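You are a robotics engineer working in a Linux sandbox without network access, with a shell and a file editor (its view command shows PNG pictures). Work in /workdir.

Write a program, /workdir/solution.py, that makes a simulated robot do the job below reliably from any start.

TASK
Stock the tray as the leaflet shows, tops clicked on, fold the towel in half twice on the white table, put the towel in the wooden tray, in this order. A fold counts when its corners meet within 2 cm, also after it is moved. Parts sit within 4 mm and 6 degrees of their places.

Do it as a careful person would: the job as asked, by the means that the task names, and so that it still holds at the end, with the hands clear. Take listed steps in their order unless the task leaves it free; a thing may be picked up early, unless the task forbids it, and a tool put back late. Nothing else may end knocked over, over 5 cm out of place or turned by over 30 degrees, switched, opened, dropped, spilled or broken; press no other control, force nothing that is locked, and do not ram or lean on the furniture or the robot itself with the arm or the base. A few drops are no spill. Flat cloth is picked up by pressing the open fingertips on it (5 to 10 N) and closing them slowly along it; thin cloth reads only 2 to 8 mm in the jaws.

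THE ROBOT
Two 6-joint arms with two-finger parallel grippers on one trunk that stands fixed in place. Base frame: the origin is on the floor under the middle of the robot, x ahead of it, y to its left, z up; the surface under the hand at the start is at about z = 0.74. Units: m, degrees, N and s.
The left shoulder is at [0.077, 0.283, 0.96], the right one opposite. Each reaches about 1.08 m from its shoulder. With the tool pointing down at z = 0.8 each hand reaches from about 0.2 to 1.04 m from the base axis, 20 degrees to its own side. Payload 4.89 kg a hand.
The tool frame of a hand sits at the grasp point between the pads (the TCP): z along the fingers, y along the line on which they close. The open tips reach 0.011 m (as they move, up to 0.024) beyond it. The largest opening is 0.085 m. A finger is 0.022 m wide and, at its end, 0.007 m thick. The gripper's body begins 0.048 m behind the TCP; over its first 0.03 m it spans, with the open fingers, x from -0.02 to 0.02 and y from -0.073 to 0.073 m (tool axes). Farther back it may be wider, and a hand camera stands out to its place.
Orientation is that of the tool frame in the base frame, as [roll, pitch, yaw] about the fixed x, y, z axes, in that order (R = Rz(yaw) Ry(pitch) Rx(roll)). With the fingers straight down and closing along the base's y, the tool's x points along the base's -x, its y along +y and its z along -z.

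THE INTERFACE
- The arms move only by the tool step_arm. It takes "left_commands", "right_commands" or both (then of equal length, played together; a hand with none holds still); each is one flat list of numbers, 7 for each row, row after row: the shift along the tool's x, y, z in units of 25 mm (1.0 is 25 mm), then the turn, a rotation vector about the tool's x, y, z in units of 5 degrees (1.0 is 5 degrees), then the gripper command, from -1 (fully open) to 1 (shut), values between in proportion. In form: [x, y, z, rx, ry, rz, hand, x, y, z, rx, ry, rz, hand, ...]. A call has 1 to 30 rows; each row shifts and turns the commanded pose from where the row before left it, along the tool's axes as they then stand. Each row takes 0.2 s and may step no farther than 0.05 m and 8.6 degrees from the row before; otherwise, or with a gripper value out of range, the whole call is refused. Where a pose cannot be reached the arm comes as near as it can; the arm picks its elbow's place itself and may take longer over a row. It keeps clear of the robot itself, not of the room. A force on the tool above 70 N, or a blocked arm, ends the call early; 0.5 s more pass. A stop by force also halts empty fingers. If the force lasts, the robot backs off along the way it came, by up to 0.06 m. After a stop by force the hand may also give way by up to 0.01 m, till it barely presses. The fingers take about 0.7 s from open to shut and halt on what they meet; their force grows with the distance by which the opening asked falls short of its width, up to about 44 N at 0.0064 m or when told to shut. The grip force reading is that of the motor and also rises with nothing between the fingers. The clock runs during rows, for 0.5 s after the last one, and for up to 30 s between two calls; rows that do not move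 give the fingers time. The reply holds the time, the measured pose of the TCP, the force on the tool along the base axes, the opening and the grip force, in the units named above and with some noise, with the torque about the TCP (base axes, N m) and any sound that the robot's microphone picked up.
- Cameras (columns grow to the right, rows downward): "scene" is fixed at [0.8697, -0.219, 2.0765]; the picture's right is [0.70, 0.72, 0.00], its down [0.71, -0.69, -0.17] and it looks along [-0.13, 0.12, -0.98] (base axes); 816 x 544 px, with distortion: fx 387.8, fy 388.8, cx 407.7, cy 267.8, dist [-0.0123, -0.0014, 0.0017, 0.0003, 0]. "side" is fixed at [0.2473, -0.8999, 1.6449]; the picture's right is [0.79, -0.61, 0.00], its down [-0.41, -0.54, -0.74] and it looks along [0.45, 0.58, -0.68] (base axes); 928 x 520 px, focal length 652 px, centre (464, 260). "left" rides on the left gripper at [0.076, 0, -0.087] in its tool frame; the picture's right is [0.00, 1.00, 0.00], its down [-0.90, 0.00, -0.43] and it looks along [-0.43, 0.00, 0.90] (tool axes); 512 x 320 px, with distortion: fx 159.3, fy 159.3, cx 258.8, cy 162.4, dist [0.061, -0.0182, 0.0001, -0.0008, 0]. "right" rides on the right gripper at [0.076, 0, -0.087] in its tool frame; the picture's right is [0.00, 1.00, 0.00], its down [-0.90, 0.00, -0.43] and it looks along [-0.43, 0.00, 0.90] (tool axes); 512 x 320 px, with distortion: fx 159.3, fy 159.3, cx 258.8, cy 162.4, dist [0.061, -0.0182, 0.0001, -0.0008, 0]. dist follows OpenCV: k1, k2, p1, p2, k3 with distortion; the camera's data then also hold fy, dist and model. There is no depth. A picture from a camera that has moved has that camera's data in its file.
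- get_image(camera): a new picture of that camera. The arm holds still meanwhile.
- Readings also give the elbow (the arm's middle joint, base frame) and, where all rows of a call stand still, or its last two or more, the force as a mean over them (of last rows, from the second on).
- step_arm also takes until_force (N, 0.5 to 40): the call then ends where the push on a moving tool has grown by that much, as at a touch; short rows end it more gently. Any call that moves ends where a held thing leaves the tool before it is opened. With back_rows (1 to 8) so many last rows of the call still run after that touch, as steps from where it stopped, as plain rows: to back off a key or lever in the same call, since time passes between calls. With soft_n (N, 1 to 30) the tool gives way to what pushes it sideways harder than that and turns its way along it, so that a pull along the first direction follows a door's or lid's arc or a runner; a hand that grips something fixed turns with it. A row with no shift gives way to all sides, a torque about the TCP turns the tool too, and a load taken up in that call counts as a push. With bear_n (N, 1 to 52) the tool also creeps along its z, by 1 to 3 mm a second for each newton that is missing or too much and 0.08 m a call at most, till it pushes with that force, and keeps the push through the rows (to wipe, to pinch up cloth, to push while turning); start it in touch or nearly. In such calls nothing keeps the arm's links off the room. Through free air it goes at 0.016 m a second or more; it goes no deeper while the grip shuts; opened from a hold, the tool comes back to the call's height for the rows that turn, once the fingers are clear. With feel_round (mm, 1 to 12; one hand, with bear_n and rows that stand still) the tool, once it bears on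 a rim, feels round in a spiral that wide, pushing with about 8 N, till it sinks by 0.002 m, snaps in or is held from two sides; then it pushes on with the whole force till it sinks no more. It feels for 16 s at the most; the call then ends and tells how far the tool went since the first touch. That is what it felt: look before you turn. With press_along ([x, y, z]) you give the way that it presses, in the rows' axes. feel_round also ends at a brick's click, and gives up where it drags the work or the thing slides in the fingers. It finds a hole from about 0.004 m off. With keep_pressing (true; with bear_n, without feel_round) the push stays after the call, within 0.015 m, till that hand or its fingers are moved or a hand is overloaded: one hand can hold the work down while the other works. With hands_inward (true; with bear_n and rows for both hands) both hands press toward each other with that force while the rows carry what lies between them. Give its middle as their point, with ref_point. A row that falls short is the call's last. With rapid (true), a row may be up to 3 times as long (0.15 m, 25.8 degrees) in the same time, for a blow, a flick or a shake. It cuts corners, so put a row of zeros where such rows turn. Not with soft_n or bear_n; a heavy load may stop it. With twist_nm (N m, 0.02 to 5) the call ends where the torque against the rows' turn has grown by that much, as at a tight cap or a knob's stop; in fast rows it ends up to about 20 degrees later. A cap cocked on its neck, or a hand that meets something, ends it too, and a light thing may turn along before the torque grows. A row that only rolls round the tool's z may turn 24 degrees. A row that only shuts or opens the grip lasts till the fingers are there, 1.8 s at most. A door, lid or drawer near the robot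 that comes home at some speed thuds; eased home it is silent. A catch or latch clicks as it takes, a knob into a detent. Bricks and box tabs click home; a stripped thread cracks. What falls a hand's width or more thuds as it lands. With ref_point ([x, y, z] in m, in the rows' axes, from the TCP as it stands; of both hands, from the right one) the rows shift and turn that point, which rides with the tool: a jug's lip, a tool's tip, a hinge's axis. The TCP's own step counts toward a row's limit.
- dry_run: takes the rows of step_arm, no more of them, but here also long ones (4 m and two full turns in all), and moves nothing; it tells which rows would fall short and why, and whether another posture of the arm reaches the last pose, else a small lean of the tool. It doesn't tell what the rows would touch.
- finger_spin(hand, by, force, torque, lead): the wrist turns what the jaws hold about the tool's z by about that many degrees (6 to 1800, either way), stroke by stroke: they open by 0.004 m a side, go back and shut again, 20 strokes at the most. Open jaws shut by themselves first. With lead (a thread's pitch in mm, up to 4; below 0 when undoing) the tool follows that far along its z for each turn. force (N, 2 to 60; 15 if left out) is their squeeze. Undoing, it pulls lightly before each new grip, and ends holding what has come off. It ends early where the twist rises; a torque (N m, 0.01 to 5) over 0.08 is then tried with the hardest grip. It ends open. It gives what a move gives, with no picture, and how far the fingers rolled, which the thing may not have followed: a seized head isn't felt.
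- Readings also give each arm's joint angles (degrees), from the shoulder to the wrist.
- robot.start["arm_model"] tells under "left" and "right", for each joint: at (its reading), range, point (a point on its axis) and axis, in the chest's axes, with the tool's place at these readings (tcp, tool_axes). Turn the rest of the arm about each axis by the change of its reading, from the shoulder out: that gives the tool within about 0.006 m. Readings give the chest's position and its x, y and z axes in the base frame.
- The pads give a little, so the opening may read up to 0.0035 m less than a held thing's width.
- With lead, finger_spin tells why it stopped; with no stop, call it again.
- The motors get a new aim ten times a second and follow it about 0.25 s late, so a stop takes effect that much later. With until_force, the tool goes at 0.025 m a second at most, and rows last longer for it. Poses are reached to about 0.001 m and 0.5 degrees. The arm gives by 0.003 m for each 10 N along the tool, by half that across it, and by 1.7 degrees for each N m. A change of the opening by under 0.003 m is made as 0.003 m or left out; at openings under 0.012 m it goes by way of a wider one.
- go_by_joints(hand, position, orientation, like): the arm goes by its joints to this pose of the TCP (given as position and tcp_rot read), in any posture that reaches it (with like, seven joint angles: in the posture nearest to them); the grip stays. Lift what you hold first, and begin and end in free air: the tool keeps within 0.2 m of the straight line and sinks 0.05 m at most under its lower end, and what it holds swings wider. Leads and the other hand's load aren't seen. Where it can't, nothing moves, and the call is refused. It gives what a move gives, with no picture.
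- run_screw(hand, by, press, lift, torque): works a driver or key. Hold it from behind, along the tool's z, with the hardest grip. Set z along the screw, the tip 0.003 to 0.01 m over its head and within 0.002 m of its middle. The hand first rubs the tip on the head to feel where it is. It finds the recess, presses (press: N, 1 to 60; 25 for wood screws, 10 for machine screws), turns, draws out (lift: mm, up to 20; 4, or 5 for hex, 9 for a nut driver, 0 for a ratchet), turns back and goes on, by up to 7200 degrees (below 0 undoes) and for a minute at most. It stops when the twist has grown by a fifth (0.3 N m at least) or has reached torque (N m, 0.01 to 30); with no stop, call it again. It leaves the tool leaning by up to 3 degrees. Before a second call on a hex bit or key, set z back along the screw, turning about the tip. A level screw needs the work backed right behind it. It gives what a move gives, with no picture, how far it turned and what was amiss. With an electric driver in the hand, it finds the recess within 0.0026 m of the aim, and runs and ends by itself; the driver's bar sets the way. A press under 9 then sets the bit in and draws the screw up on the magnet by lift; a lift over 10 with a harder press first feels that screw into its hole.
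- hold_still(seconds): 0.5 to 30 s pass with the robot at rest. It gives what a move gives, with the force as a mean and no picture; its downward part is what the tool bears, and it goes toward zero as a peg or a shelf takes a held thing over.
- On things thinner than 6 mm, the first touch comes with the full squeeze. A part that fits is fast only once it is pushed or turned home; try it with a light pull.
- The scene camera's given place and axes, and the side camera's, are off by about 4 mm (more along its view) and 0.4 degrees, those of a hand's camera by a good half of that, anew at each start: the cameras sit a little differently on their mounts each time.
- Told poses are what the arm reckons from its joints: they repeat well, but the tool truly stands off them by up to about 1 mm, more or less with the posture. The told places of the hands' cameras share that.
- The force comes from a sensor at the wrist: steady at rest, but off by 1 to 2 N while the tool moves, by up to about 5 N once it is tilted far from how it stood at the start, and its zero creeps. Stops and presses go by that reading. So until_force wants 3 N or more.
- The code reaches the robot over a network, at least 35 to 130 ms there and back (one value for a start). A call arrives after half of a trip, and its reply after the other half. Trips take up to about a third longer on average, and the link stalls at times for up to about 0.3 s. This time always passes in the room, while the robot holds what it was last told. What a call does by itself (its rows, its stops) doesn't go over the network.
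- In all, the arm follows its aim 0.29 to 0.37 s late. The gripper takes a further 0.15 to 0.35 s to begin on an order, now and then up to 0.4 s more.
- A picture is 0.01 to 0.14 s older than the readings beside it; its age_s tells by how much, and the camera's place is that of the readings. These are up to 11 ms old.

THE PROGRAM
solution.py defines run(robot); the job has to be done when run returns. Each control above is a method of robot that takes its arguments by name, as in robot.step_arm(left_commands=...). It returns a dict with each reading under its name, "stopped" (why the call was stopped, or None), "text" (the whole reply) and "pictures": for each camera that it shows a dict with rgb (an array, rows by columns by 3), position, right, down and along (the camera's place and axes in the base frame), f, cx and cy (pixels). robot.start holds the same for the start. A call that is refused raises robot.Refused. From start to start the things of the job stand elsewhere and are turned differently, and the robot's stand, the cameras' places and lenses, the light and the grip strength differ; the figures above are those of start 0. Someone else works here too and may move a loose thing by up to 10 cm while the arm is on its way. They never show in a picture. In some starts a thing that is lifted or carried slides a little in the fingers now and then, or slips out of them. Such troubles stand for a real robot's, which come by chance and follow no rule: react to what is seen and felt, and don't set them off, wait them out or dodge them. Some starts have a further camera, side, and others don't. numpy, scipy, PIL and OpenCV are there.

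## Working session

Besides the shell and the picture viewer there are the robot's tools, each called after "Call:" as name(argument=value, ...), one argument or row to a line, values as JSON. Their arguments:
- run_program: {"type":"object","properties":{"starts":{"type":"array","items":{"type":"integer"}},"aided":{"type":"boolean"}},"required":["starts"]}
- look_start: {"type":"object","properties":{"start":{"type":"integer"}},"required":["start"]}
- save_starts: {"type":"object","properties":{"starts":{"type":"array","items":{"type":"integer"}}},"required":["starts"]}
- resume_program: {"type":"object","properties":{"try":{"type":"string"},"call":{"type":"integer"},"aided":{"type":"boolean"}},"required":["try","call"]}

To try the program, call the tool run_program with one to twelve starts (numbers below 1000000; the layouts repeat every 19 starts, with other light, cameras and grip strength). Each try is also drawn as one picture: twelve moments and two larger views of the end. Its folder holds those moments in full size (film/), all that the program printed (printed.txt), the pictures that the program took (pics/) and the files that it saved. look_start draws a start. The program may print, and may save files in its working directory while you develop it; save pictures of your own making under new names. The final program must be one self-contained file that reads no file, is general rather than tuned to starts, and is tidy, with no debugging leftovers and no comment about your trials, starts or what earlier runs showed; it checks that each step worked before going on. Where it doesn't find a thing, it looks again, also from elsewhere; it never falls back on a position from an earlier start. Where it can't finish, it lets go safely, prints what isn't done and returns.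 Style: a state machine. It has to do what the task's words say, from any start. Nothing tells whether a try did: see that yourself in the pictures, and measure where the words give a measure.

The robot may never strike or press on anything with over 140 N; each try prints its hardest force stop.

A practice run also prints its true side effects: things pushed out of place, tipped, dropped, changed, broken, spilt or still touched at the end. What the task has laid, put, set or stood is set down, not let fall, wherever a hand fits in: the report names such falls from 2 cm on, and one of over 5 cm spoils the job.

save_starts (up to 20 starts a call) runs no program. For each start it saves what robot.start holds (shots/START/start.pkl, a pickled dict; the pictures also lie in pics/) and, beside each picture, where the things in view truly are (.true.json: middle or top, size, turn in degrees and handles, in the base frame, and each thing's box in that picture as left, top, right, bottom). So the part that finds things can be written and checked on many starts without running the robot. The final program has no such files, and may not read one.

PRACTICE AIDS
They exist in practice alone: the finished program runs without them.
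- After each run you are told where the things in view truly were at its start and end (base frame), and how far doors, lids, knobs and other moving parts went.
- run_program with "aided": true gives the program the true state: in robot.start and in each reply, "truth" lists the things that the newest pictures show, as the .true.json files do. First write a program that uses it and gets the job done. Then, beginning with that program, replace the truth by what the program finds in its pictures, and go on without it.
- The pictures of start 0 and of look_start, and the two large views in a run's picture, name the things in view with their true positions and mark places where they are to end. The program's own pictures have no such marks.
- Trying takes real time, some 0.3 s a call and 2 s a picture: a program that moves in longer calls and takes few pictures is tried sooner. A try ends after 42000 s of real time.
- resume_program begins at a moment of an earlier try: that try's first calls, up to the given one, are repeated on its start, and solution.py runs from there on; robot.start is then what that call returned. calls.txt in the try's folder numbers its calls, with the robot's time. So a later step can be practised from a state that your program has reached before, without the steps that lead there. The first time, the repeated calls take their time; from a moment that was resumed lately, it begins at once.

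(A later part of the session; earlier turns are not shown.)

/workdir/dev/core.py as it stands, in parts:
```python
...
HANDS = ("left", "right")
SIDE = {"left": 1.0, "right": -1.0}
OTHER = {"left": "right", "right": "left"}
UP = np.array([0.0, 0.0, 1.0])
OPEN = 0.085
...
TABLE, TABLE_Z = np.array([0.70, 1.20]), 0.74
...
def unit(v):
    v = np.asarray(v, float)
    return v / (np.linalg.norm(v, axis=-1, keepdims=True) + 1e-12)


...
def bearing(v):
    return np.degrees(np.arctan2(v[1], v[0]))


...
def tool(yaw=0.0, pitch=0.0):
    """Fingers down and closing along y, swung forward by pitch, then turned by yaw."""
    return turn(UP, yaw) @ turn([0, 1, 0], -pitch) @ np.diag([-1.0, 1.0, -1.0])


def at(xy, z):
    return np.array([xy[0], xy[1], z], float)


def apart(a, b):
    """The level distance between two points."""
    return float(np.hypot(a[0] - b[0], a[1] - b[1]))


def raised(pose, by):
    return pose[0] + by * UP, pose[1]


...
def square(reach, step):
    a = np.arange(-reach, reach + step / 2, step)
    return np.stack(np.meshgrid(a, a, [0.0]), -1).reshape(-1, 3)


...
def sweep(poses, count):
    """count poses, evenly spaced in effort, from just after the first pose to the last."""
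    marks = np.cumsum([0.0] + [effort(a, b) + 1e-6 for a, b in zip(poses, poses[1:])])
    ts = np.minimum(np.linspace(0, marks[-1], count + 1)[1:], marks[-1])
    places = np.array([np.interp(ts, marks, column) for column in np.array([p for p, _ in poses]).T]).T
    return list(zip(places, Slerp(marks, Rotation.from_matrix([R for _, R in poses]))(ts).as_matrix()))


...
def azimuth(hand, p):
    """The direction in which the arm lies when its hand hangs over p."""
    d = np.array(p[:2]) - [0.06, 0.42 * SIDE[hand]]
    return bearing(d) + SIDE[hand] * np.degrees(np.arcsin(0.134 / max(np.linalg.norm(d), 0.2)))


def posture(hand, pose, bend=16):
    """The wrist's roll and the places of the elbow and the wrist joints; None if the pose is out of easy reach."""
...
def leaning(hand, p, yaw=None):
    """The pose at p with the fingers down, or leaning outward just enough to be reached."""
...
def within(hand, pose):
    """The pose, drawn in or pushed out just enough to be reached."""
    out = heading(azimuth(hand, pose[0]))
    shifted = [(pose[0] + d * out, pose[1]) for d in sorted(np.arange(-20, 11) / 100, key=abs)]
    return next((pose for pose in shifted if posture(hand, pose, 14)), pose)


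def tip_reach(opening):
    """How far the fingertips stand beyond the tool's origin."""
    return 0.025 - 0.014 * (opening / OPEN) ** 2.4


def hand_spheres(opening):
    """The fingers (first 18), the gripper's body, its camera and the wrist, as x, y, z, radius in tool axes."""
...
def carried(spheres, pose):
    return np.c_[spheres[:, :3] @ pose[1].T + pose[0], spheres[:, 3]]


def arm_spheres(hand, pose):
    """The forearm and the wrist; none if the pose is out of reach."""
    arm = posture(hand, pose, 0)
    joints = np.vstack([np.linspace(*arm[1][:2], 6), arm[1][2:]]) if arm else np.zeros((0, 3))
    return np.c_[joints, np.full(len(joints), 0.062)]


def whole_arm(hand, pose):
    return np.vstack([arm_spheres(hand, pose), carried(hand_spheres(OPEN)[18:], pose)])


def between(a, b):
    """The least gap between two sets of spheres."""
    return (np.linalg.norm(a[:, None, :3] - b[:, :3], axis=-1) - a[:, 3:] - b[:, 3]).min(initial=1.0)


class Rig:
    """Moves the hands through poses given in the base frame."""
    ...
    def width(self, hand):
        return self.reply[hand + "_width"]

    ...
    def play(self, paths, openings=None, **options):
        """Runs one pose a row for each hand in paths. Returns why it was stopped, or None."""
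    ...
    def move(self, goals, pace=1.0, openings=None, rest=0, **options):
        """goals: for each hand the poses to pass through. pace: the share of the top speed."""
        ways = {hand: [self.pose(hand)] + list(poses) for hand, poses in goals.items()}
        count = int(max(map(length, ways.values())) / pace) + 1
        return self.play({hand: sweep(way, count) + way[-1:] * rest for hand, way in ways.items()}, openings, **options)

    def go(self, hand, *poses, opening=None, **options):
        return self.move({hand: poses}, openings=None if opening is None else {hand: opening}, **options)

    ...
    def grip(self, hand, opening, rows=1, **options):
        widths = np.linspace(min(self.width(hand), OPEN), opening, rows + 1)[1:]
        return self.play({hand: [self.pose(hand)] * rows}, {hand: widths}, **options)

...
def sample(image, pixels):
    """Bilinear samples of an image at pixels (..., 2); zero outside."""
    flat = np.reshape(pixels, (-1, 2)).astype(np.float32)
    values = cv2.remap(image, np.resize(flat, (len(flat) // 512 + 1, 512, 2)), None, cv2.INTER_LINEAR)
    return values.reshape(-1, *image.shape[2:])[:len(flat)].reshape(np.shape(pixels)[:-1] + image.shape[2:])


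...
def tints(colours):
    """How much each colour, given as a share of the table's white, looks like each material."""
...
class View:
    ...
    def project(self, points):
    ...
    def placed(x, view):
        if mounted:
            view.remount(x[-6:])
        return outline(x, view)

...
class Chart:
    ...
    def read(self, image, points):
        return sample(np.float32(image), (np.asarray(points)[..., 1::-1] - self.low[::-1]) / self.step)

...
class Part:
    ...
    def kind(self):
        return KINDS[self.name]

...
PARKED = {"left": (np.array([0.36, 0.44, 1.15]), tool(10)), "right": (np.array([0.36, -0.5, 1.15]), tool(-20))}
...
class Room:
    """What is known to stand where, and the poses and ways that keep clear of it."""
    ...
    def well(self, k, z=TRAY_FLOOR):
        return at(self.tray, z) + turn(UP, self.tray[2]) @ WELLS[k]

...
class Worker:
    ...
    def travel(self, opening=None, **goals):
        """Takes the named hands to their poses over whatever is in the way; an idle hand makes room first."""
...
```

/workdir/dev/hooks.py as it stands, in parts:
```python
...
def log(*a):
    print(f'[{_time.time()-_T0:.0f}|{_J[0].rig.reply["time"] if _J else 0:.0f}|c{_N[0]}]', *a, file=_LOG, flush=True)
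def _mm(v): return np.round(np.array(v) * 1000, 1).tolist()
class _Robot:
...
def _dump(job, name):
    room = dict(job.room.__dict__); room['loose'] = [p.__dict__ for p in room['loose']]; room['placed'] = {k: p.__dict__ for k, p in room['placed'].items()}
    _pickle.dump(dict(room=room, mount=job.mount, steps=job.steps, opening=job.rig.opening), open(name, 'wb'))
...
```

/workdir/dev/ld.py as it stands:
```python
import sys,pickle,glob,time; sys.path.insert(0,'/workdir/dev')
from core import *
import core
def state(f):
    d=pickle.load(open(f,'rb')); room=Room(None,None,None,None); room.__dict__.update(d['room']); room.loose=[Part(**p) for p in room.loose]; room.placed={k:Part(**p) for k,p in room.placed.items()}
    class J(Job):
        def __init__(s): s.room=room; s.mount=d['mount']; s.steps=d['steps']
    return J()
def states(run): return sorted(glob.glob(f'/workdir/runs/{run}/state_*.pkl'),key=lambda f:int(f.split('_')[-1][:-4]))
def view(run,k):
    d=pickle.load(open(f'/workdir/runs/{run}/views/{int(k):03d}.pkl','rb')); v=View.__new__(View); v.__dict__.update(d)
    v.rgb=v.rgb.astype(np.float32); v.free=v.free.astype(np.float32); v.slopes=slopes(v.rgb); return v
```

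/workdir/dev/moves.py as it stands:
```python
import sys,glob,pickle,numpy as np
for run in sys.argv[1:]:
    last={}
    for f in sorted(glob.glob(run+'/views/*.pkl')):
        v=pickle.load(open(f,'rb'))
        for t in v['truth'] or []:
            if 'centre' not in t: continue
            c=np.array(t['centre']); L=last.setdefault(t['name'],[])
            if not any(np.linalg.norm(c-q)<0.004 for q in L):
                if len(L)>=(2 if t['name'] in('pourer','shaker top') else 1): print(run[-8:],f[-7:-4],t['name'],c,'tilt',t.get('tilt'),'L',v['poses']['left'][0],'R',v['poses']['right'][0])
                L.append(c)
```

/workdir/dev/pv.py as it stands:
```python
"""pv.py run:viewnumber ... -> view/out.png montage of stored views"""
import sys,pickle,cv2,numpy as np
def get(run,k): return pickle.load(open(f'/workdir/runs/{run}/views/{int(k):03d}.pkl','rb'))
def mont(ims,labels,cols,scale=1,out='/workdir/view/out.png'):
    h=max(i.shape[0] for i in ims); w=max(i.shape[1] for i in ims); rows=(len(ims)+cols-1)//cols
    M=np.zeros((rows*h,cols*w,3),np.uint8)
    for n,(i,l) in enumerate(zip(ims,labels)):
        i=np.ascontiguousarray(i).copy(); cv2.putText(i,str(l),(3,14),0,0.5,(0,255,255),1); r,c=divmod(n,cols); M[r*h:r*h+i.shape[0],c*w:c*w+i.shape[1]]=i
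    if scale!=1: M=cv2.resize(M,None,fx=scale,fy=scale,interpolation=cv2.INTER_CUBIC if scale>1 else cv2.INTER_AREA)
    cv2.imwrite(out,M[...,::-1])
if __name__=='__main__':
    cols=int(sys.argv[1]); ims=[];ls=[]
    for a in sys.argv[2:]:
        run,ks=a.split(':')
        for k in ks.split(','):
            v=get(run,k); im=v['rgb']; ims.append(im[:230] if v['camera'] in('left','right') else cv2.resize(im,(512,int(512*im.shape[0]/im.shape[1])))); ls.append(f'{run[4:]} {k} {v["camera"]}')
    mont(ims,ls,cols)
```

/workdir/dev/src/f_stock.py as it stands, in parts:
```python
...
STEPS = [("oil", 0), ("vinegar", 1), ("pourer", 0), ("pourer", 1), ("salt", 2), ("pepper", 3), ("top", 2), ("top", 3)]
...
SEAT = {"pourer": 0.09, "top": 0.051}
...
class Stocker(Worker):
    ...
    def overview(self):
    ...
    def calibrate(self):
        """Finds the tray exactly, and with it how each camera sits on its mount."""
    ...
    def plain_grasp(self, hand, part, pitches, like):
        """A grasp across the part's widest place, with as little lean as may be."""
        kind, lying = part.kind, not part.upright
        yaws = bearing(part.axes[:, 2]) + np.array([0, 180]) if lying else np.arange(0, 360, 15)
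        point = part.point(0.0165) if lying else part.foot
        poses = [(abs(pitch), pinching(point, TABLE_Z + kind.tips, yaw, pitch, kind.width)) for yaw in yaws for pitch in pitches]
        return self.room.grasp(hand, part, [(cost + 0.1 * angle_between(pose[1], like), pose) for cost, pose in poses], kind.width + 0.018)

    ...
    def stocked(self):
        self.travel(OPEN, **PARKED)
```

View /workdir/view/out.png

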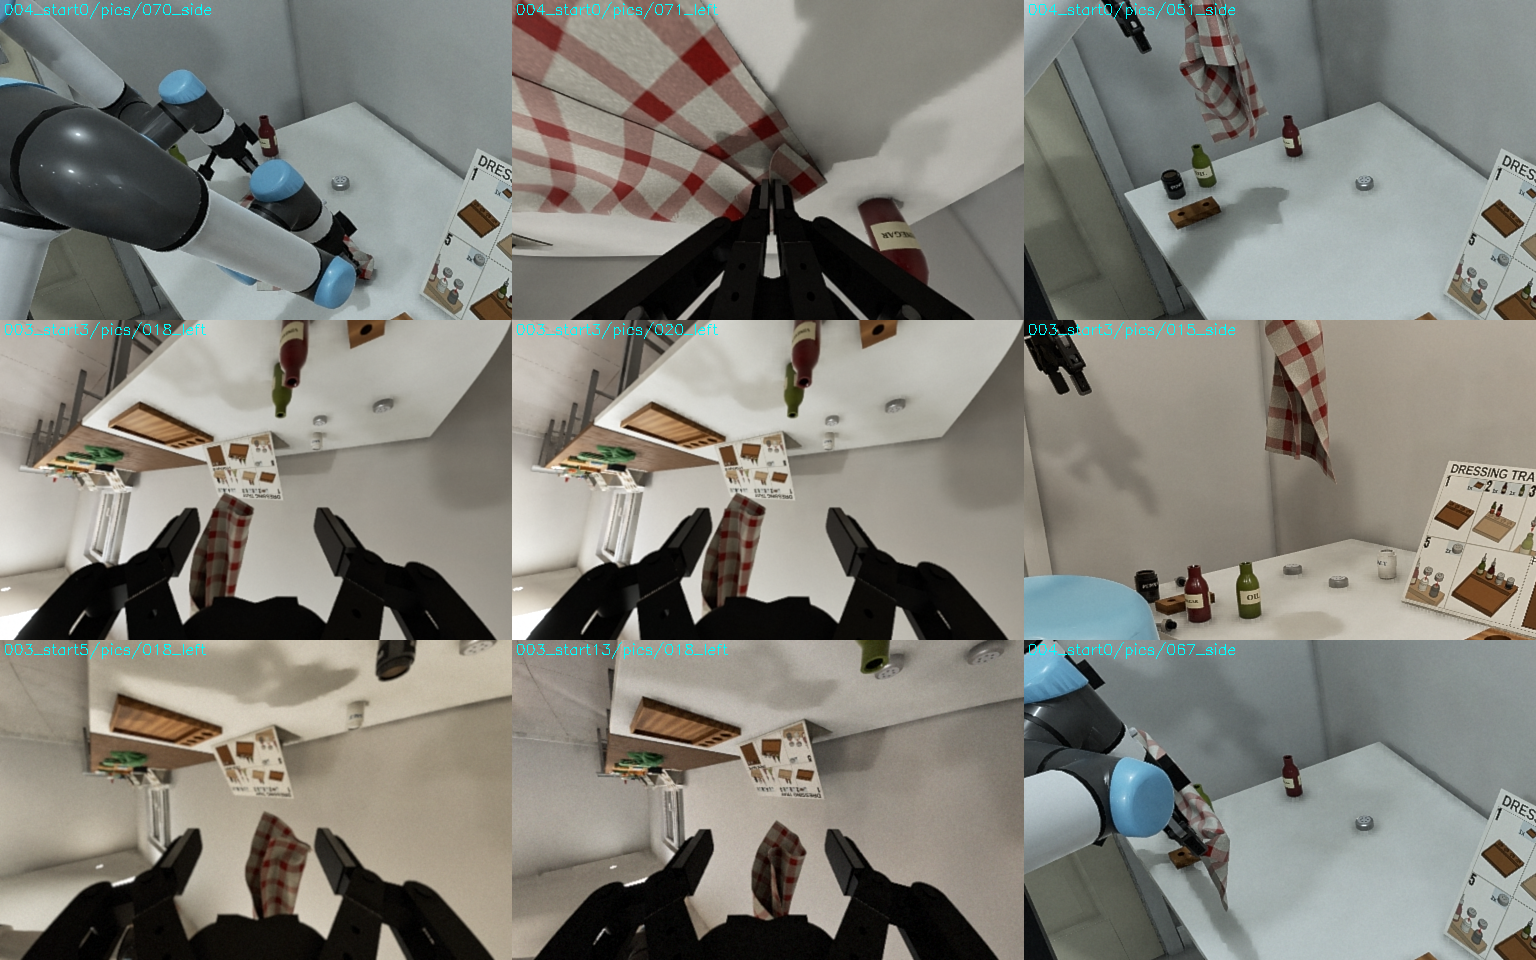

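```bash
cd /workdir
cat > dev/x_base.py <<'EOF'


# ======== dev: towel experiments
START = int(_os.getcwd().split('start')[-1].split('_')[0]) if 'start' in _os.getcwd() else 0
def towel_truth(job):
    for t in job.rig.robot.truth or []:
        if t['name'] == 'towel': return t
def corners(job, tag='', cam='scene'):
    if cam: job.view(cam)
    t = towel_truth(job)
    if t is None: log('  corners', tag, 'not in view'); return None
    c = np.array(t['own_corners']); log('  corners', tag, np.round(c * 1000).astype(int).tolist(), 'open', t.get('lies_open')); return c
def clear_up(job):
    room, rig = job.room, job.rig
    rig.robot.get_image(camera='scene')
    job.travel(right=PARKED['right'])
    for part in sorted(room.loose, key=lambda p: (-p.kind.shape.height if p.upright else 0)):
        pose = job.plain_grasp('left', part, (0, 12, -12, 25, -25, 38, 50), rig.pose('left')[1])
        room.loose.remove(part)
        if pose is None: continue
        try:
            up = within('left', (at(pose[0], 0.9), pose[1])); out = (at(room.table + [-0.43, 0.22], 0.93), pose[1])
            rig.go('left', up, opening=part.kind.width + 0.02); rig.go('left', pose, pace=0.6, rest=1); rig.grip('left', 0.0)
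            rig.go('left', up, within('left', out)); rig.grip('left', 0.06)
        except Trouble: pass
    for name, k in STEPS:
        room.placed[name + str(k)] = Part(name, room.well(k) + SEAT.get(name, 0) * UP, np.eye(3))
    job.steps = []
_play = Rig.play
def _play2(self, paths, openings=None, **options):
    job = _J[0]
    if job.room is not None and not job.steps:
        n = len(next(iter(paths.values()))); P = {h: paths.get(h, [self.pose(h)] * n) for h in HANDS}
        d = min(between(whole_arm('left', a), whole_arm('right', b)) for a, b in zip(P['left'], P['right']))
        for h in paths:
            bad = sum(posture(h, p, 4) is None for p in P[h])
            s = np.vstack([np.vstack([arm_spheres(h, p), carried(hand_spheres(0.04)[18:], p)]) for p in P[h]])
            g = job.room.gap(s, towel=False)
            if bad or g < 0.012 or d < 0.02: log(f'    WARN {h} unreachable {bad} gap {g:.3f} arms {d:.3f}')
    return _play(self, paths, openings, **options)
Rig.play = _play2
EOF
cat > dev/x_t1.py <<'EOF'

HANG_Z, LONG, SHORT = 1.36, 0.42, 0.28

def reddish(view):
    red = np.uint8(tints(view.rgb / view.white)["towel"] > 0.5)
    return np.float32(cv2.morphologyEx(red, cv2.MORPH_CLOSE, cv2.getStructuringElement(cv2.MORPH_ELLIPSE, (25, 25))))

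def lowest_tip(views, top):
    """Carves the hanging cloth out of the space under top; returns the middle of its lowest end and its lowest height."""
    from scipy.ndimage import label
    column = square(0.1, 0.004)[:, None] + at(top, 0) + np.arange(TABLE_Z + 0.04, top[2] - 0.1, 0.004)[:, None] * UP
    seen = red = 0
    for view in views:
        pixels = view.project(column); free = sample(view.free, pixels) > 0.5
        seen, red = seen + free, red + (free & (sample(reddish(view), pixels) > 0.3))
    solid = (red == seen) & (seen >= 2)
    labels, count = label(solid.reshape(51, 51, -1))
    if not count: return None
    points = column[labels.reshape(solid.shape) == 1 + np.bincount(labels.ravel())[1:].argmax()]
    low = points[:, 2].min(); tip = points[points[:, 2] < low + 0.006].mean(0)
    end = points[(np.linalg.norm(points - tip, axis=1) < 0.035) & (points[:, 2] < low + 0.028)]
    return at(end.mean(0), low)

class Exp(Job):
    def spot(self, dx, dy, z): return at(self.room.table + [dx, dy], z)
    def axis(self, z): return at([max(self.room.table[0] - 0.21, 0.62), self.room.table[1] + 0.15], z)
    def holds(self, hand): return self.rig.width(hand) > 0.0007
    def fingers(self, hand, p, yaw, opening=0.0):
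        return leaning(hand, p + tip_reach(opening) * UP, yaw)

    def overlook(self, hands=HANDS):
        self.rig.move({h: [raised(self.rig.pose(h), max(0, 0.9 - self.rig.pose(h)[0][2])), leaning(h, self.spot(-0.18, 0.14 + 0.2 * SIDE[h], 1.02), 90 * SIDE[h])] for h in hands}, openings=dict.fromkeys(hands, OPEN), rest=2)
        return [self.view(h) for h in hands]

    def pinch(self, hand, outer, inward, opening=0.036, R=None, force=7):
        """outer: where the outer finger's pad lands; inward: the way to the inner finger."""
        rig, inward = self.rig, unit(at(inward, 0))
        middle = at(outer, TABLE_Z) + inward * opening / 2
        if R is None:
            yaw = min((bearing(inward) + a for a in (90, -90, 270, -270)), key=lambda a: abs(a - azimuth(hand, middle)))
            R = leaning(hand, middle + 0.05 * UP, yaw)[1]
        p = middle - R[:, 2] * tip_reach(opening) + 0.011 * abs(R[2, 0]) * UP + opening / 2 * abs(R[2, 1]) * UP
        now = rig.pose(hand)
        rig.go(hand, raised(now, max(0, 0.83 - now[0][2])), (p + 0.06 * UP, R), (p + 0.022 * UP, R), opening=opening, rest=1)
        rig.go(hand, (p - 0.006 * UP, R), pace=0.06, until_force=4)
        p = rig.pose(hand)[0]
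        rig.play({hand: [(p, R)] * 2 + sweep([(p, R), (p + inward * opening / 2, R)], 8) + [(p + inward * opening / 2, R)] * 2},
                 {hand: np.r_[opening, opening, np.linspace(opening, 0, 9)[1:], 0, 0]}, bear_n=force, press_along=(-R[2]).tolist())
        log('  pinch', hand, _mm(rig.width(hand)), 'z', _mm(rig.pose(hand)[0][2]))
        return self.holds(hand)

    def gather(self):
        self.overlook(); t = towel_truth(self); c = np.array(t['centre'])
        self.rig.go('right', PARKED['right'])
        self.holder = 'left'
        p, R = self.fingers('left', at(c[:2] + [0, 0.04], TABLE_Z), azimuth('left', c), 0.05)
        self.rig.go('left', (p + 0.07 * UP, R), opening=0.05)
        self.rig.go('left', (p - 0.005 * UP, R), pace=0.1, until_force=4)
        self.rig.grip('left', 0.0, rows=8, bear_n=7)
        if not self.holds('left'): return self.gather
        self.rig.go('left', within('left', raised(self.rig.pose('left'), 0.25)), leaning('left', self.axis(HANG_Z)), pace=0.7)
        self.length = 0.36
        return self.take_tip

    def reaching(self, hand, point, back, swing=0):
        R = tool(azimuth(hand, point) - 10 * SIDE[hand] + swing, 77)
        return point - back * R[:, 2], R

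    def take_tip(self):
        rig, holder, taker = self.rig, self.holder, OTHER[self.holder]
        top = rig.pose(holder)[0]
        aim = at(top, top[2] - self.length + 0.02)
        for _ in range(2):
            views = []
            for swing in (-22 * SIDE[taker], 18 * SIDE[taker], 0):
                rig.go(taker, self.reaching(taker, aim, 0.11, swing), opening=OPEN, rest=2)
                views.append(self.view(taker))
            c = corners(self, 'hang', None); true = c[c[:, 2].argmin()]
            tip = lowest_tip(views, top)
            log('  tip', None if tip is None else _mm(tip - true), 'top', _mm(top), 'length', _mm(top[2] - true[2]))
            if tip is None or np.linalg.norm(tip - true) > 0.025: tip = true
            far = abs(tip[2] + 0.02 - aim[2]) > 0.07
            aim = tip + 0.02 * UP
            if not far: break
        self.length = top[2] - tip[2]
        rig.go(taker, self.reaching(taker, aim, 0.09), self.reaching(taker, aim, 0.004), pace=0.5, rest=1)
        self.view(taker)
        rig.grip(taker, 0.0, rows=4); rig.grip(taker, 0.0)
        c = corners(self, 'taken', taker); p, R = rig.pose(taker)
        log('  air', taker, _mm(rig.width(taker)), 'corner in tool', _mm(((c - p) @ R)[np.linalg.norm(c - p, axis=1).argmin()]))
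        self.rounds += 1
        if self.rounds > 6: return None
        if not self.holds(taker):
            rig.grip(taker, OPEN); rig.go(taker, self.reaching(taker, aim, 0.11))
            return self.take_tip
        if self.length > 0.44: return self.lay_diagonal
        rig.move({h: [leaning(h, self.axis(1.14 if h == holder else 1.22) + [0, 0.085 * SIDE[h], 0])] for h in HANDS}, pace=0.6)
        rig.grip(holder, OPEN)
        self.holder, self.length = taker, 0.47
        rig.move({taker: [leaning(taker, self.axis(HANG_Z))],
                  holder: [self.reaching(holder, self.axis(1.1), 0.17, -22 * SIDE[holder]), self.reaching(holder, self.axis(0.92), 0.13, -22 * SIDE[holder])]}, pace=0.6)
        return self.take_tip

    def pair(self, dx, z, gap, yaws):
        return {h: leaning(h, self.spot(dx, 0.155 + gap / 2 * SIDE[h], z), yaws[h]) for h in HANDS}

    def lay(self, gap, depth, yaws, most):
        rig = self.rig
        rig.move({h: [p] for h, p in self.pair(-0.26, TABLE_Z + depth + 0.08, gap, yaws).items()}, pace=0.5, rest=2)
        stopped = rig.move({h: [p] for h, p in self.pair(-0.26, TABLE_Z + depth + 0.08, most, yaws).items()}, pace=0.07, until_force=3)
        gap = apart(rig.pose('left')[0], rig.pose('right')[0]) - 0.012
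        log('  stretched', _mm(gap), stopped); corners(self, 'stretched')
        stages = [self.pair(dx, TABLE_Z + z, gap, yaws) for dx, z in ((-0.34, depth + 0.06), (-0.33, depth + 0.015), (-0.33 + 0.55 * depth, 0.55 * depth), (-0.33 + depth - 0.02, 0.055), (-0.03, 0.038))]
        rig.move({h: [stages[0][h]] for h in HANDS}, pace=0.3, rest=3)
        rig.move({h: [s[h] for s in stages[1:]] for h in HANDS}, pace=0.35, rest=1)

    def lay_diagonal(self):
        yaws = {'left': -50, 'right': 50}
        self.lay(self.length - 0.1, 0.245, yaws, self.length + 0.05)
        self.c = corners(self, 'diagonal')
        return self.take_flap

    def take_flap(self):
        rig, c = self.rig, self.c
        hand = 'left' if START % 2 else 'right'; keep = OTHER[hand]
        rig.grip(hand, 0.04, rows=2)
        self.overlook([hand]); c = corners(self, 'flaps', None)
        k = np.linalg.norm(c - rig.pose(keep)[0], axis=1).argmin()
        j = max(((k + 1) % 4, (k + 3) % 4), key=lambda j: np.linalg.norm(c[j] - c[k]))
        along = unit(at(c[k] - c[j], 0)); other = unit(at(c[(k + 2) % 4] - c[j], 0)); other = unit(other - (other @ along) * along)
        inward = unit(along + other)
        if not self.pinch(hand, c[j] + 0.016 * inward, inward):
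            log('missed flap'); return None
        corners(self, 'flap pinched', hand)
        R = rig.pose(hand)[1]
        yaw = bearing(R[:, 1]) - 90 + (90 * -SIDE[hand] - bearing(along))
        yaw = (yaw + 90) % 180 - 90
        yaws = {hand: yaw, keep: -50 * SIDE[keep]}
        rig.move({h: [within(h, raised(rig.pose(h), 0.15))] for h in HANDS}, pace=0.6)
        self.lay(0.33, SHORT, yaws, LONG + 0.02)
        corners(self, 'laid')
        rig.play({h: [rig.pose(h)] * 3 for h in HANDS}, {h: np.linspace(0.015, 0.045, 3) for h in HANDS})
        self.overlook(); self.c = corners(self, 'flat')
        return self.after_flat()

    def after_flat(self):
        _dump(self, f'state_{_N[0]}.pkl')

def run(robot):
    job = Exp(_Robot(robot)); _J.append(job); job.rounds = 0
    try:
        job.overview(); job.calibrate(); clear_up(job)
        _dump(job, f'state_{_N[0]}.pkl')
        state = job.gather
        while state:
            log('STATE', state.__name__); state = state()
    except Exception:
        log(_tb.format_exc()); print(_tb.format_exc()[-300:])
EOF
python - <<'EOF'
import sys; sys.path.insert(0,'/workdir/dev')
from ld import *
# offline check of the towel poses for extreme tables
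src=open('/workdir/dev/x_t1.py').read().split('def run(')[0]
exec(src)
for x0 in (.734,.934):
  for y0 in (-.12,.03):
    j=Exp.__new__(Exp); j.room=Room(np.array([x0,y0]),np.array([x0-.165,y0-.295,0]),np.array([x0-.25,y0+.415,0]),np.array([x0+.12,y0-.1,0]))
    for name,k in STEPS: j.room.placed[name+str(k)]=Part(name,j.room.well(k)+SEAT.get(name,0)*UP,np.eye(3))
    out=[]
    def chk(tag,h,p):
        po=posture(h,p,8); s=np.vstack([arm_spheres(h,p),carried(hand_spheres(.04)[18:],p)]); g=j.room.gap(s)
        if po is None or g<.012: out.append(f'{tag}:{h[0]}:{"X" if po is None else round(g,3)}')
    for h in HANDS:
        p=leaning(h,j.axis(HANG_Z)); chk('hang',h,p); out.append(f'lean{np.degrees(np.arccos(-p[1][2,2])):.0f}')
        for z in (.87,.92,1.15):
            for sw in (-22,0,18):
                for b in (0,.11): chk(f'reach{z},{sw},{b}',h,j.reaching(h,j.axis(z),b,sw*SIDE[h]))
        chk('back',h,j.reaching(h,j.axis(1.1),.17,-22*SIDE[h]))
        chk('over',h,leaning(h,j.spot(-.18,.14+.2*SIDE[h],1.02),90*SIDE[h]))
        for dx,z in ((-.34,1.08),(-.33,1.0),(-.03,.778)):
            for gap in (.38,.47): chk(f'pair{dx},{gap}',h,j.pair(dx,z,gap,{'left':-50,'right':50})[h])
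    sw=[leaning(h,j.axis(1.16)+[0,.075*SIDE[h],0]) for h in HANDS]
    print(x0,y0,out,'swap gap',round(between(whole_arm('left',sw[0]),whole_arm('right',sw[1])),3),
      'take gap',[round(between(whole_arm(h,leaning(h,j.axis(HANG_Z))),whole_arm(OTHER[h],j.reaching(OTHER[h],j.axis(1.15),0))),3) for h in HANDS])
EOF
```

```text
0.734 -0.12 ['lean15', 'reach0.87,0,0:l:0.005', 'reach0.87,0,0.11:l:X', 'lean21', 'reach0.87,-22,0:r:0.002', 'reach0.87,0,0:r:0.007'] swap gap 0.01 take gap [np.float64(0.146), np.float64(0.144)]
0.734 0.03 ['lean6', 'reach0.87,0,0:l:X', 'reach0.87,0,0.11:l:X', 'reach0.87,18,0.11:l:X', 'reach0.92,0,0.11:l:X', 'reach0.92,18,0.11:l:X', 'back:l:X', 'lean36', 'reach0.87,-22,0:r:0.001', 'reach0.87,0,0:r:0.0'] swap gap 0.018 take gap [np.float64(0.15), np.float64(0.138)]
0.934 -0.12 ['lean30', 'lean33', 'reach0.87,-22,0:r:0.012'] swap gap 0.008 take gap [np.float64(0.142), np.float64(0.14)]
0.934 0.03 ['lean18', 'reach0.87,0,0.11:l:X', 'lean51', 'reach0.87,-22,0:r:0.001', 'reach0.87,0,0:r:0.01'] swap gap 0.027 take gap [np.float64(0.147), np.float64(0.121)]
```

```bash
cd /workdir && wc -l dev/src/*.py dev/*.py && ls runs | tail -30
```

```text
   248 dev/src/a_geometry.py
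   242 dev/src/b_vision.py
   189 dev/src/c_parts.py
   105 dev/src/d_room.py
   112 dev/src/e_worker.py
   204 dev/src/f_stock.py
    16 dev/src/z_main.py
     9 dev/build.py
    29 dev/common.py
  1116 dev/core.py
    61 dev/exp.py
   175 dev/find.py
    68 dev/hooks.py
    12 dev/ld.py
   155 dev/lib.py
    15 dev/mont.py
    11 dev/moves.py
    98 dev/parts.py
    17 dev/pv.py
   135 dev/see.py
    43 dev/t_cal.py
    22 dev/t_holes.py
    16 dev/t_l.py
    20 dev/t_leaf.py
    30 dev/t_near.py
    32 dev/t_prof.py
    15 dev/t_scene.py
    20 dev/t_sv.py
    27 dev/t_way.py
     9 dev/v.py
    46 dev/world.py
    41 dev/x_base.py
   158 dev/x_t1.py
  3496 total
004_start13
004_start3
004_start5
004_start6
005_start1
005_start11
005_start12
005_start15
005_start18
005_start2
005_start3
005_start4
005_start7
005_start9
006_start0
006_start11
006_start2
006_start5
007_start1
007_start10
007_start12
007_start13
007_start14
007_start3
007_start4
007_start5
007_start6
007_start7
007_start8
007_start9
```

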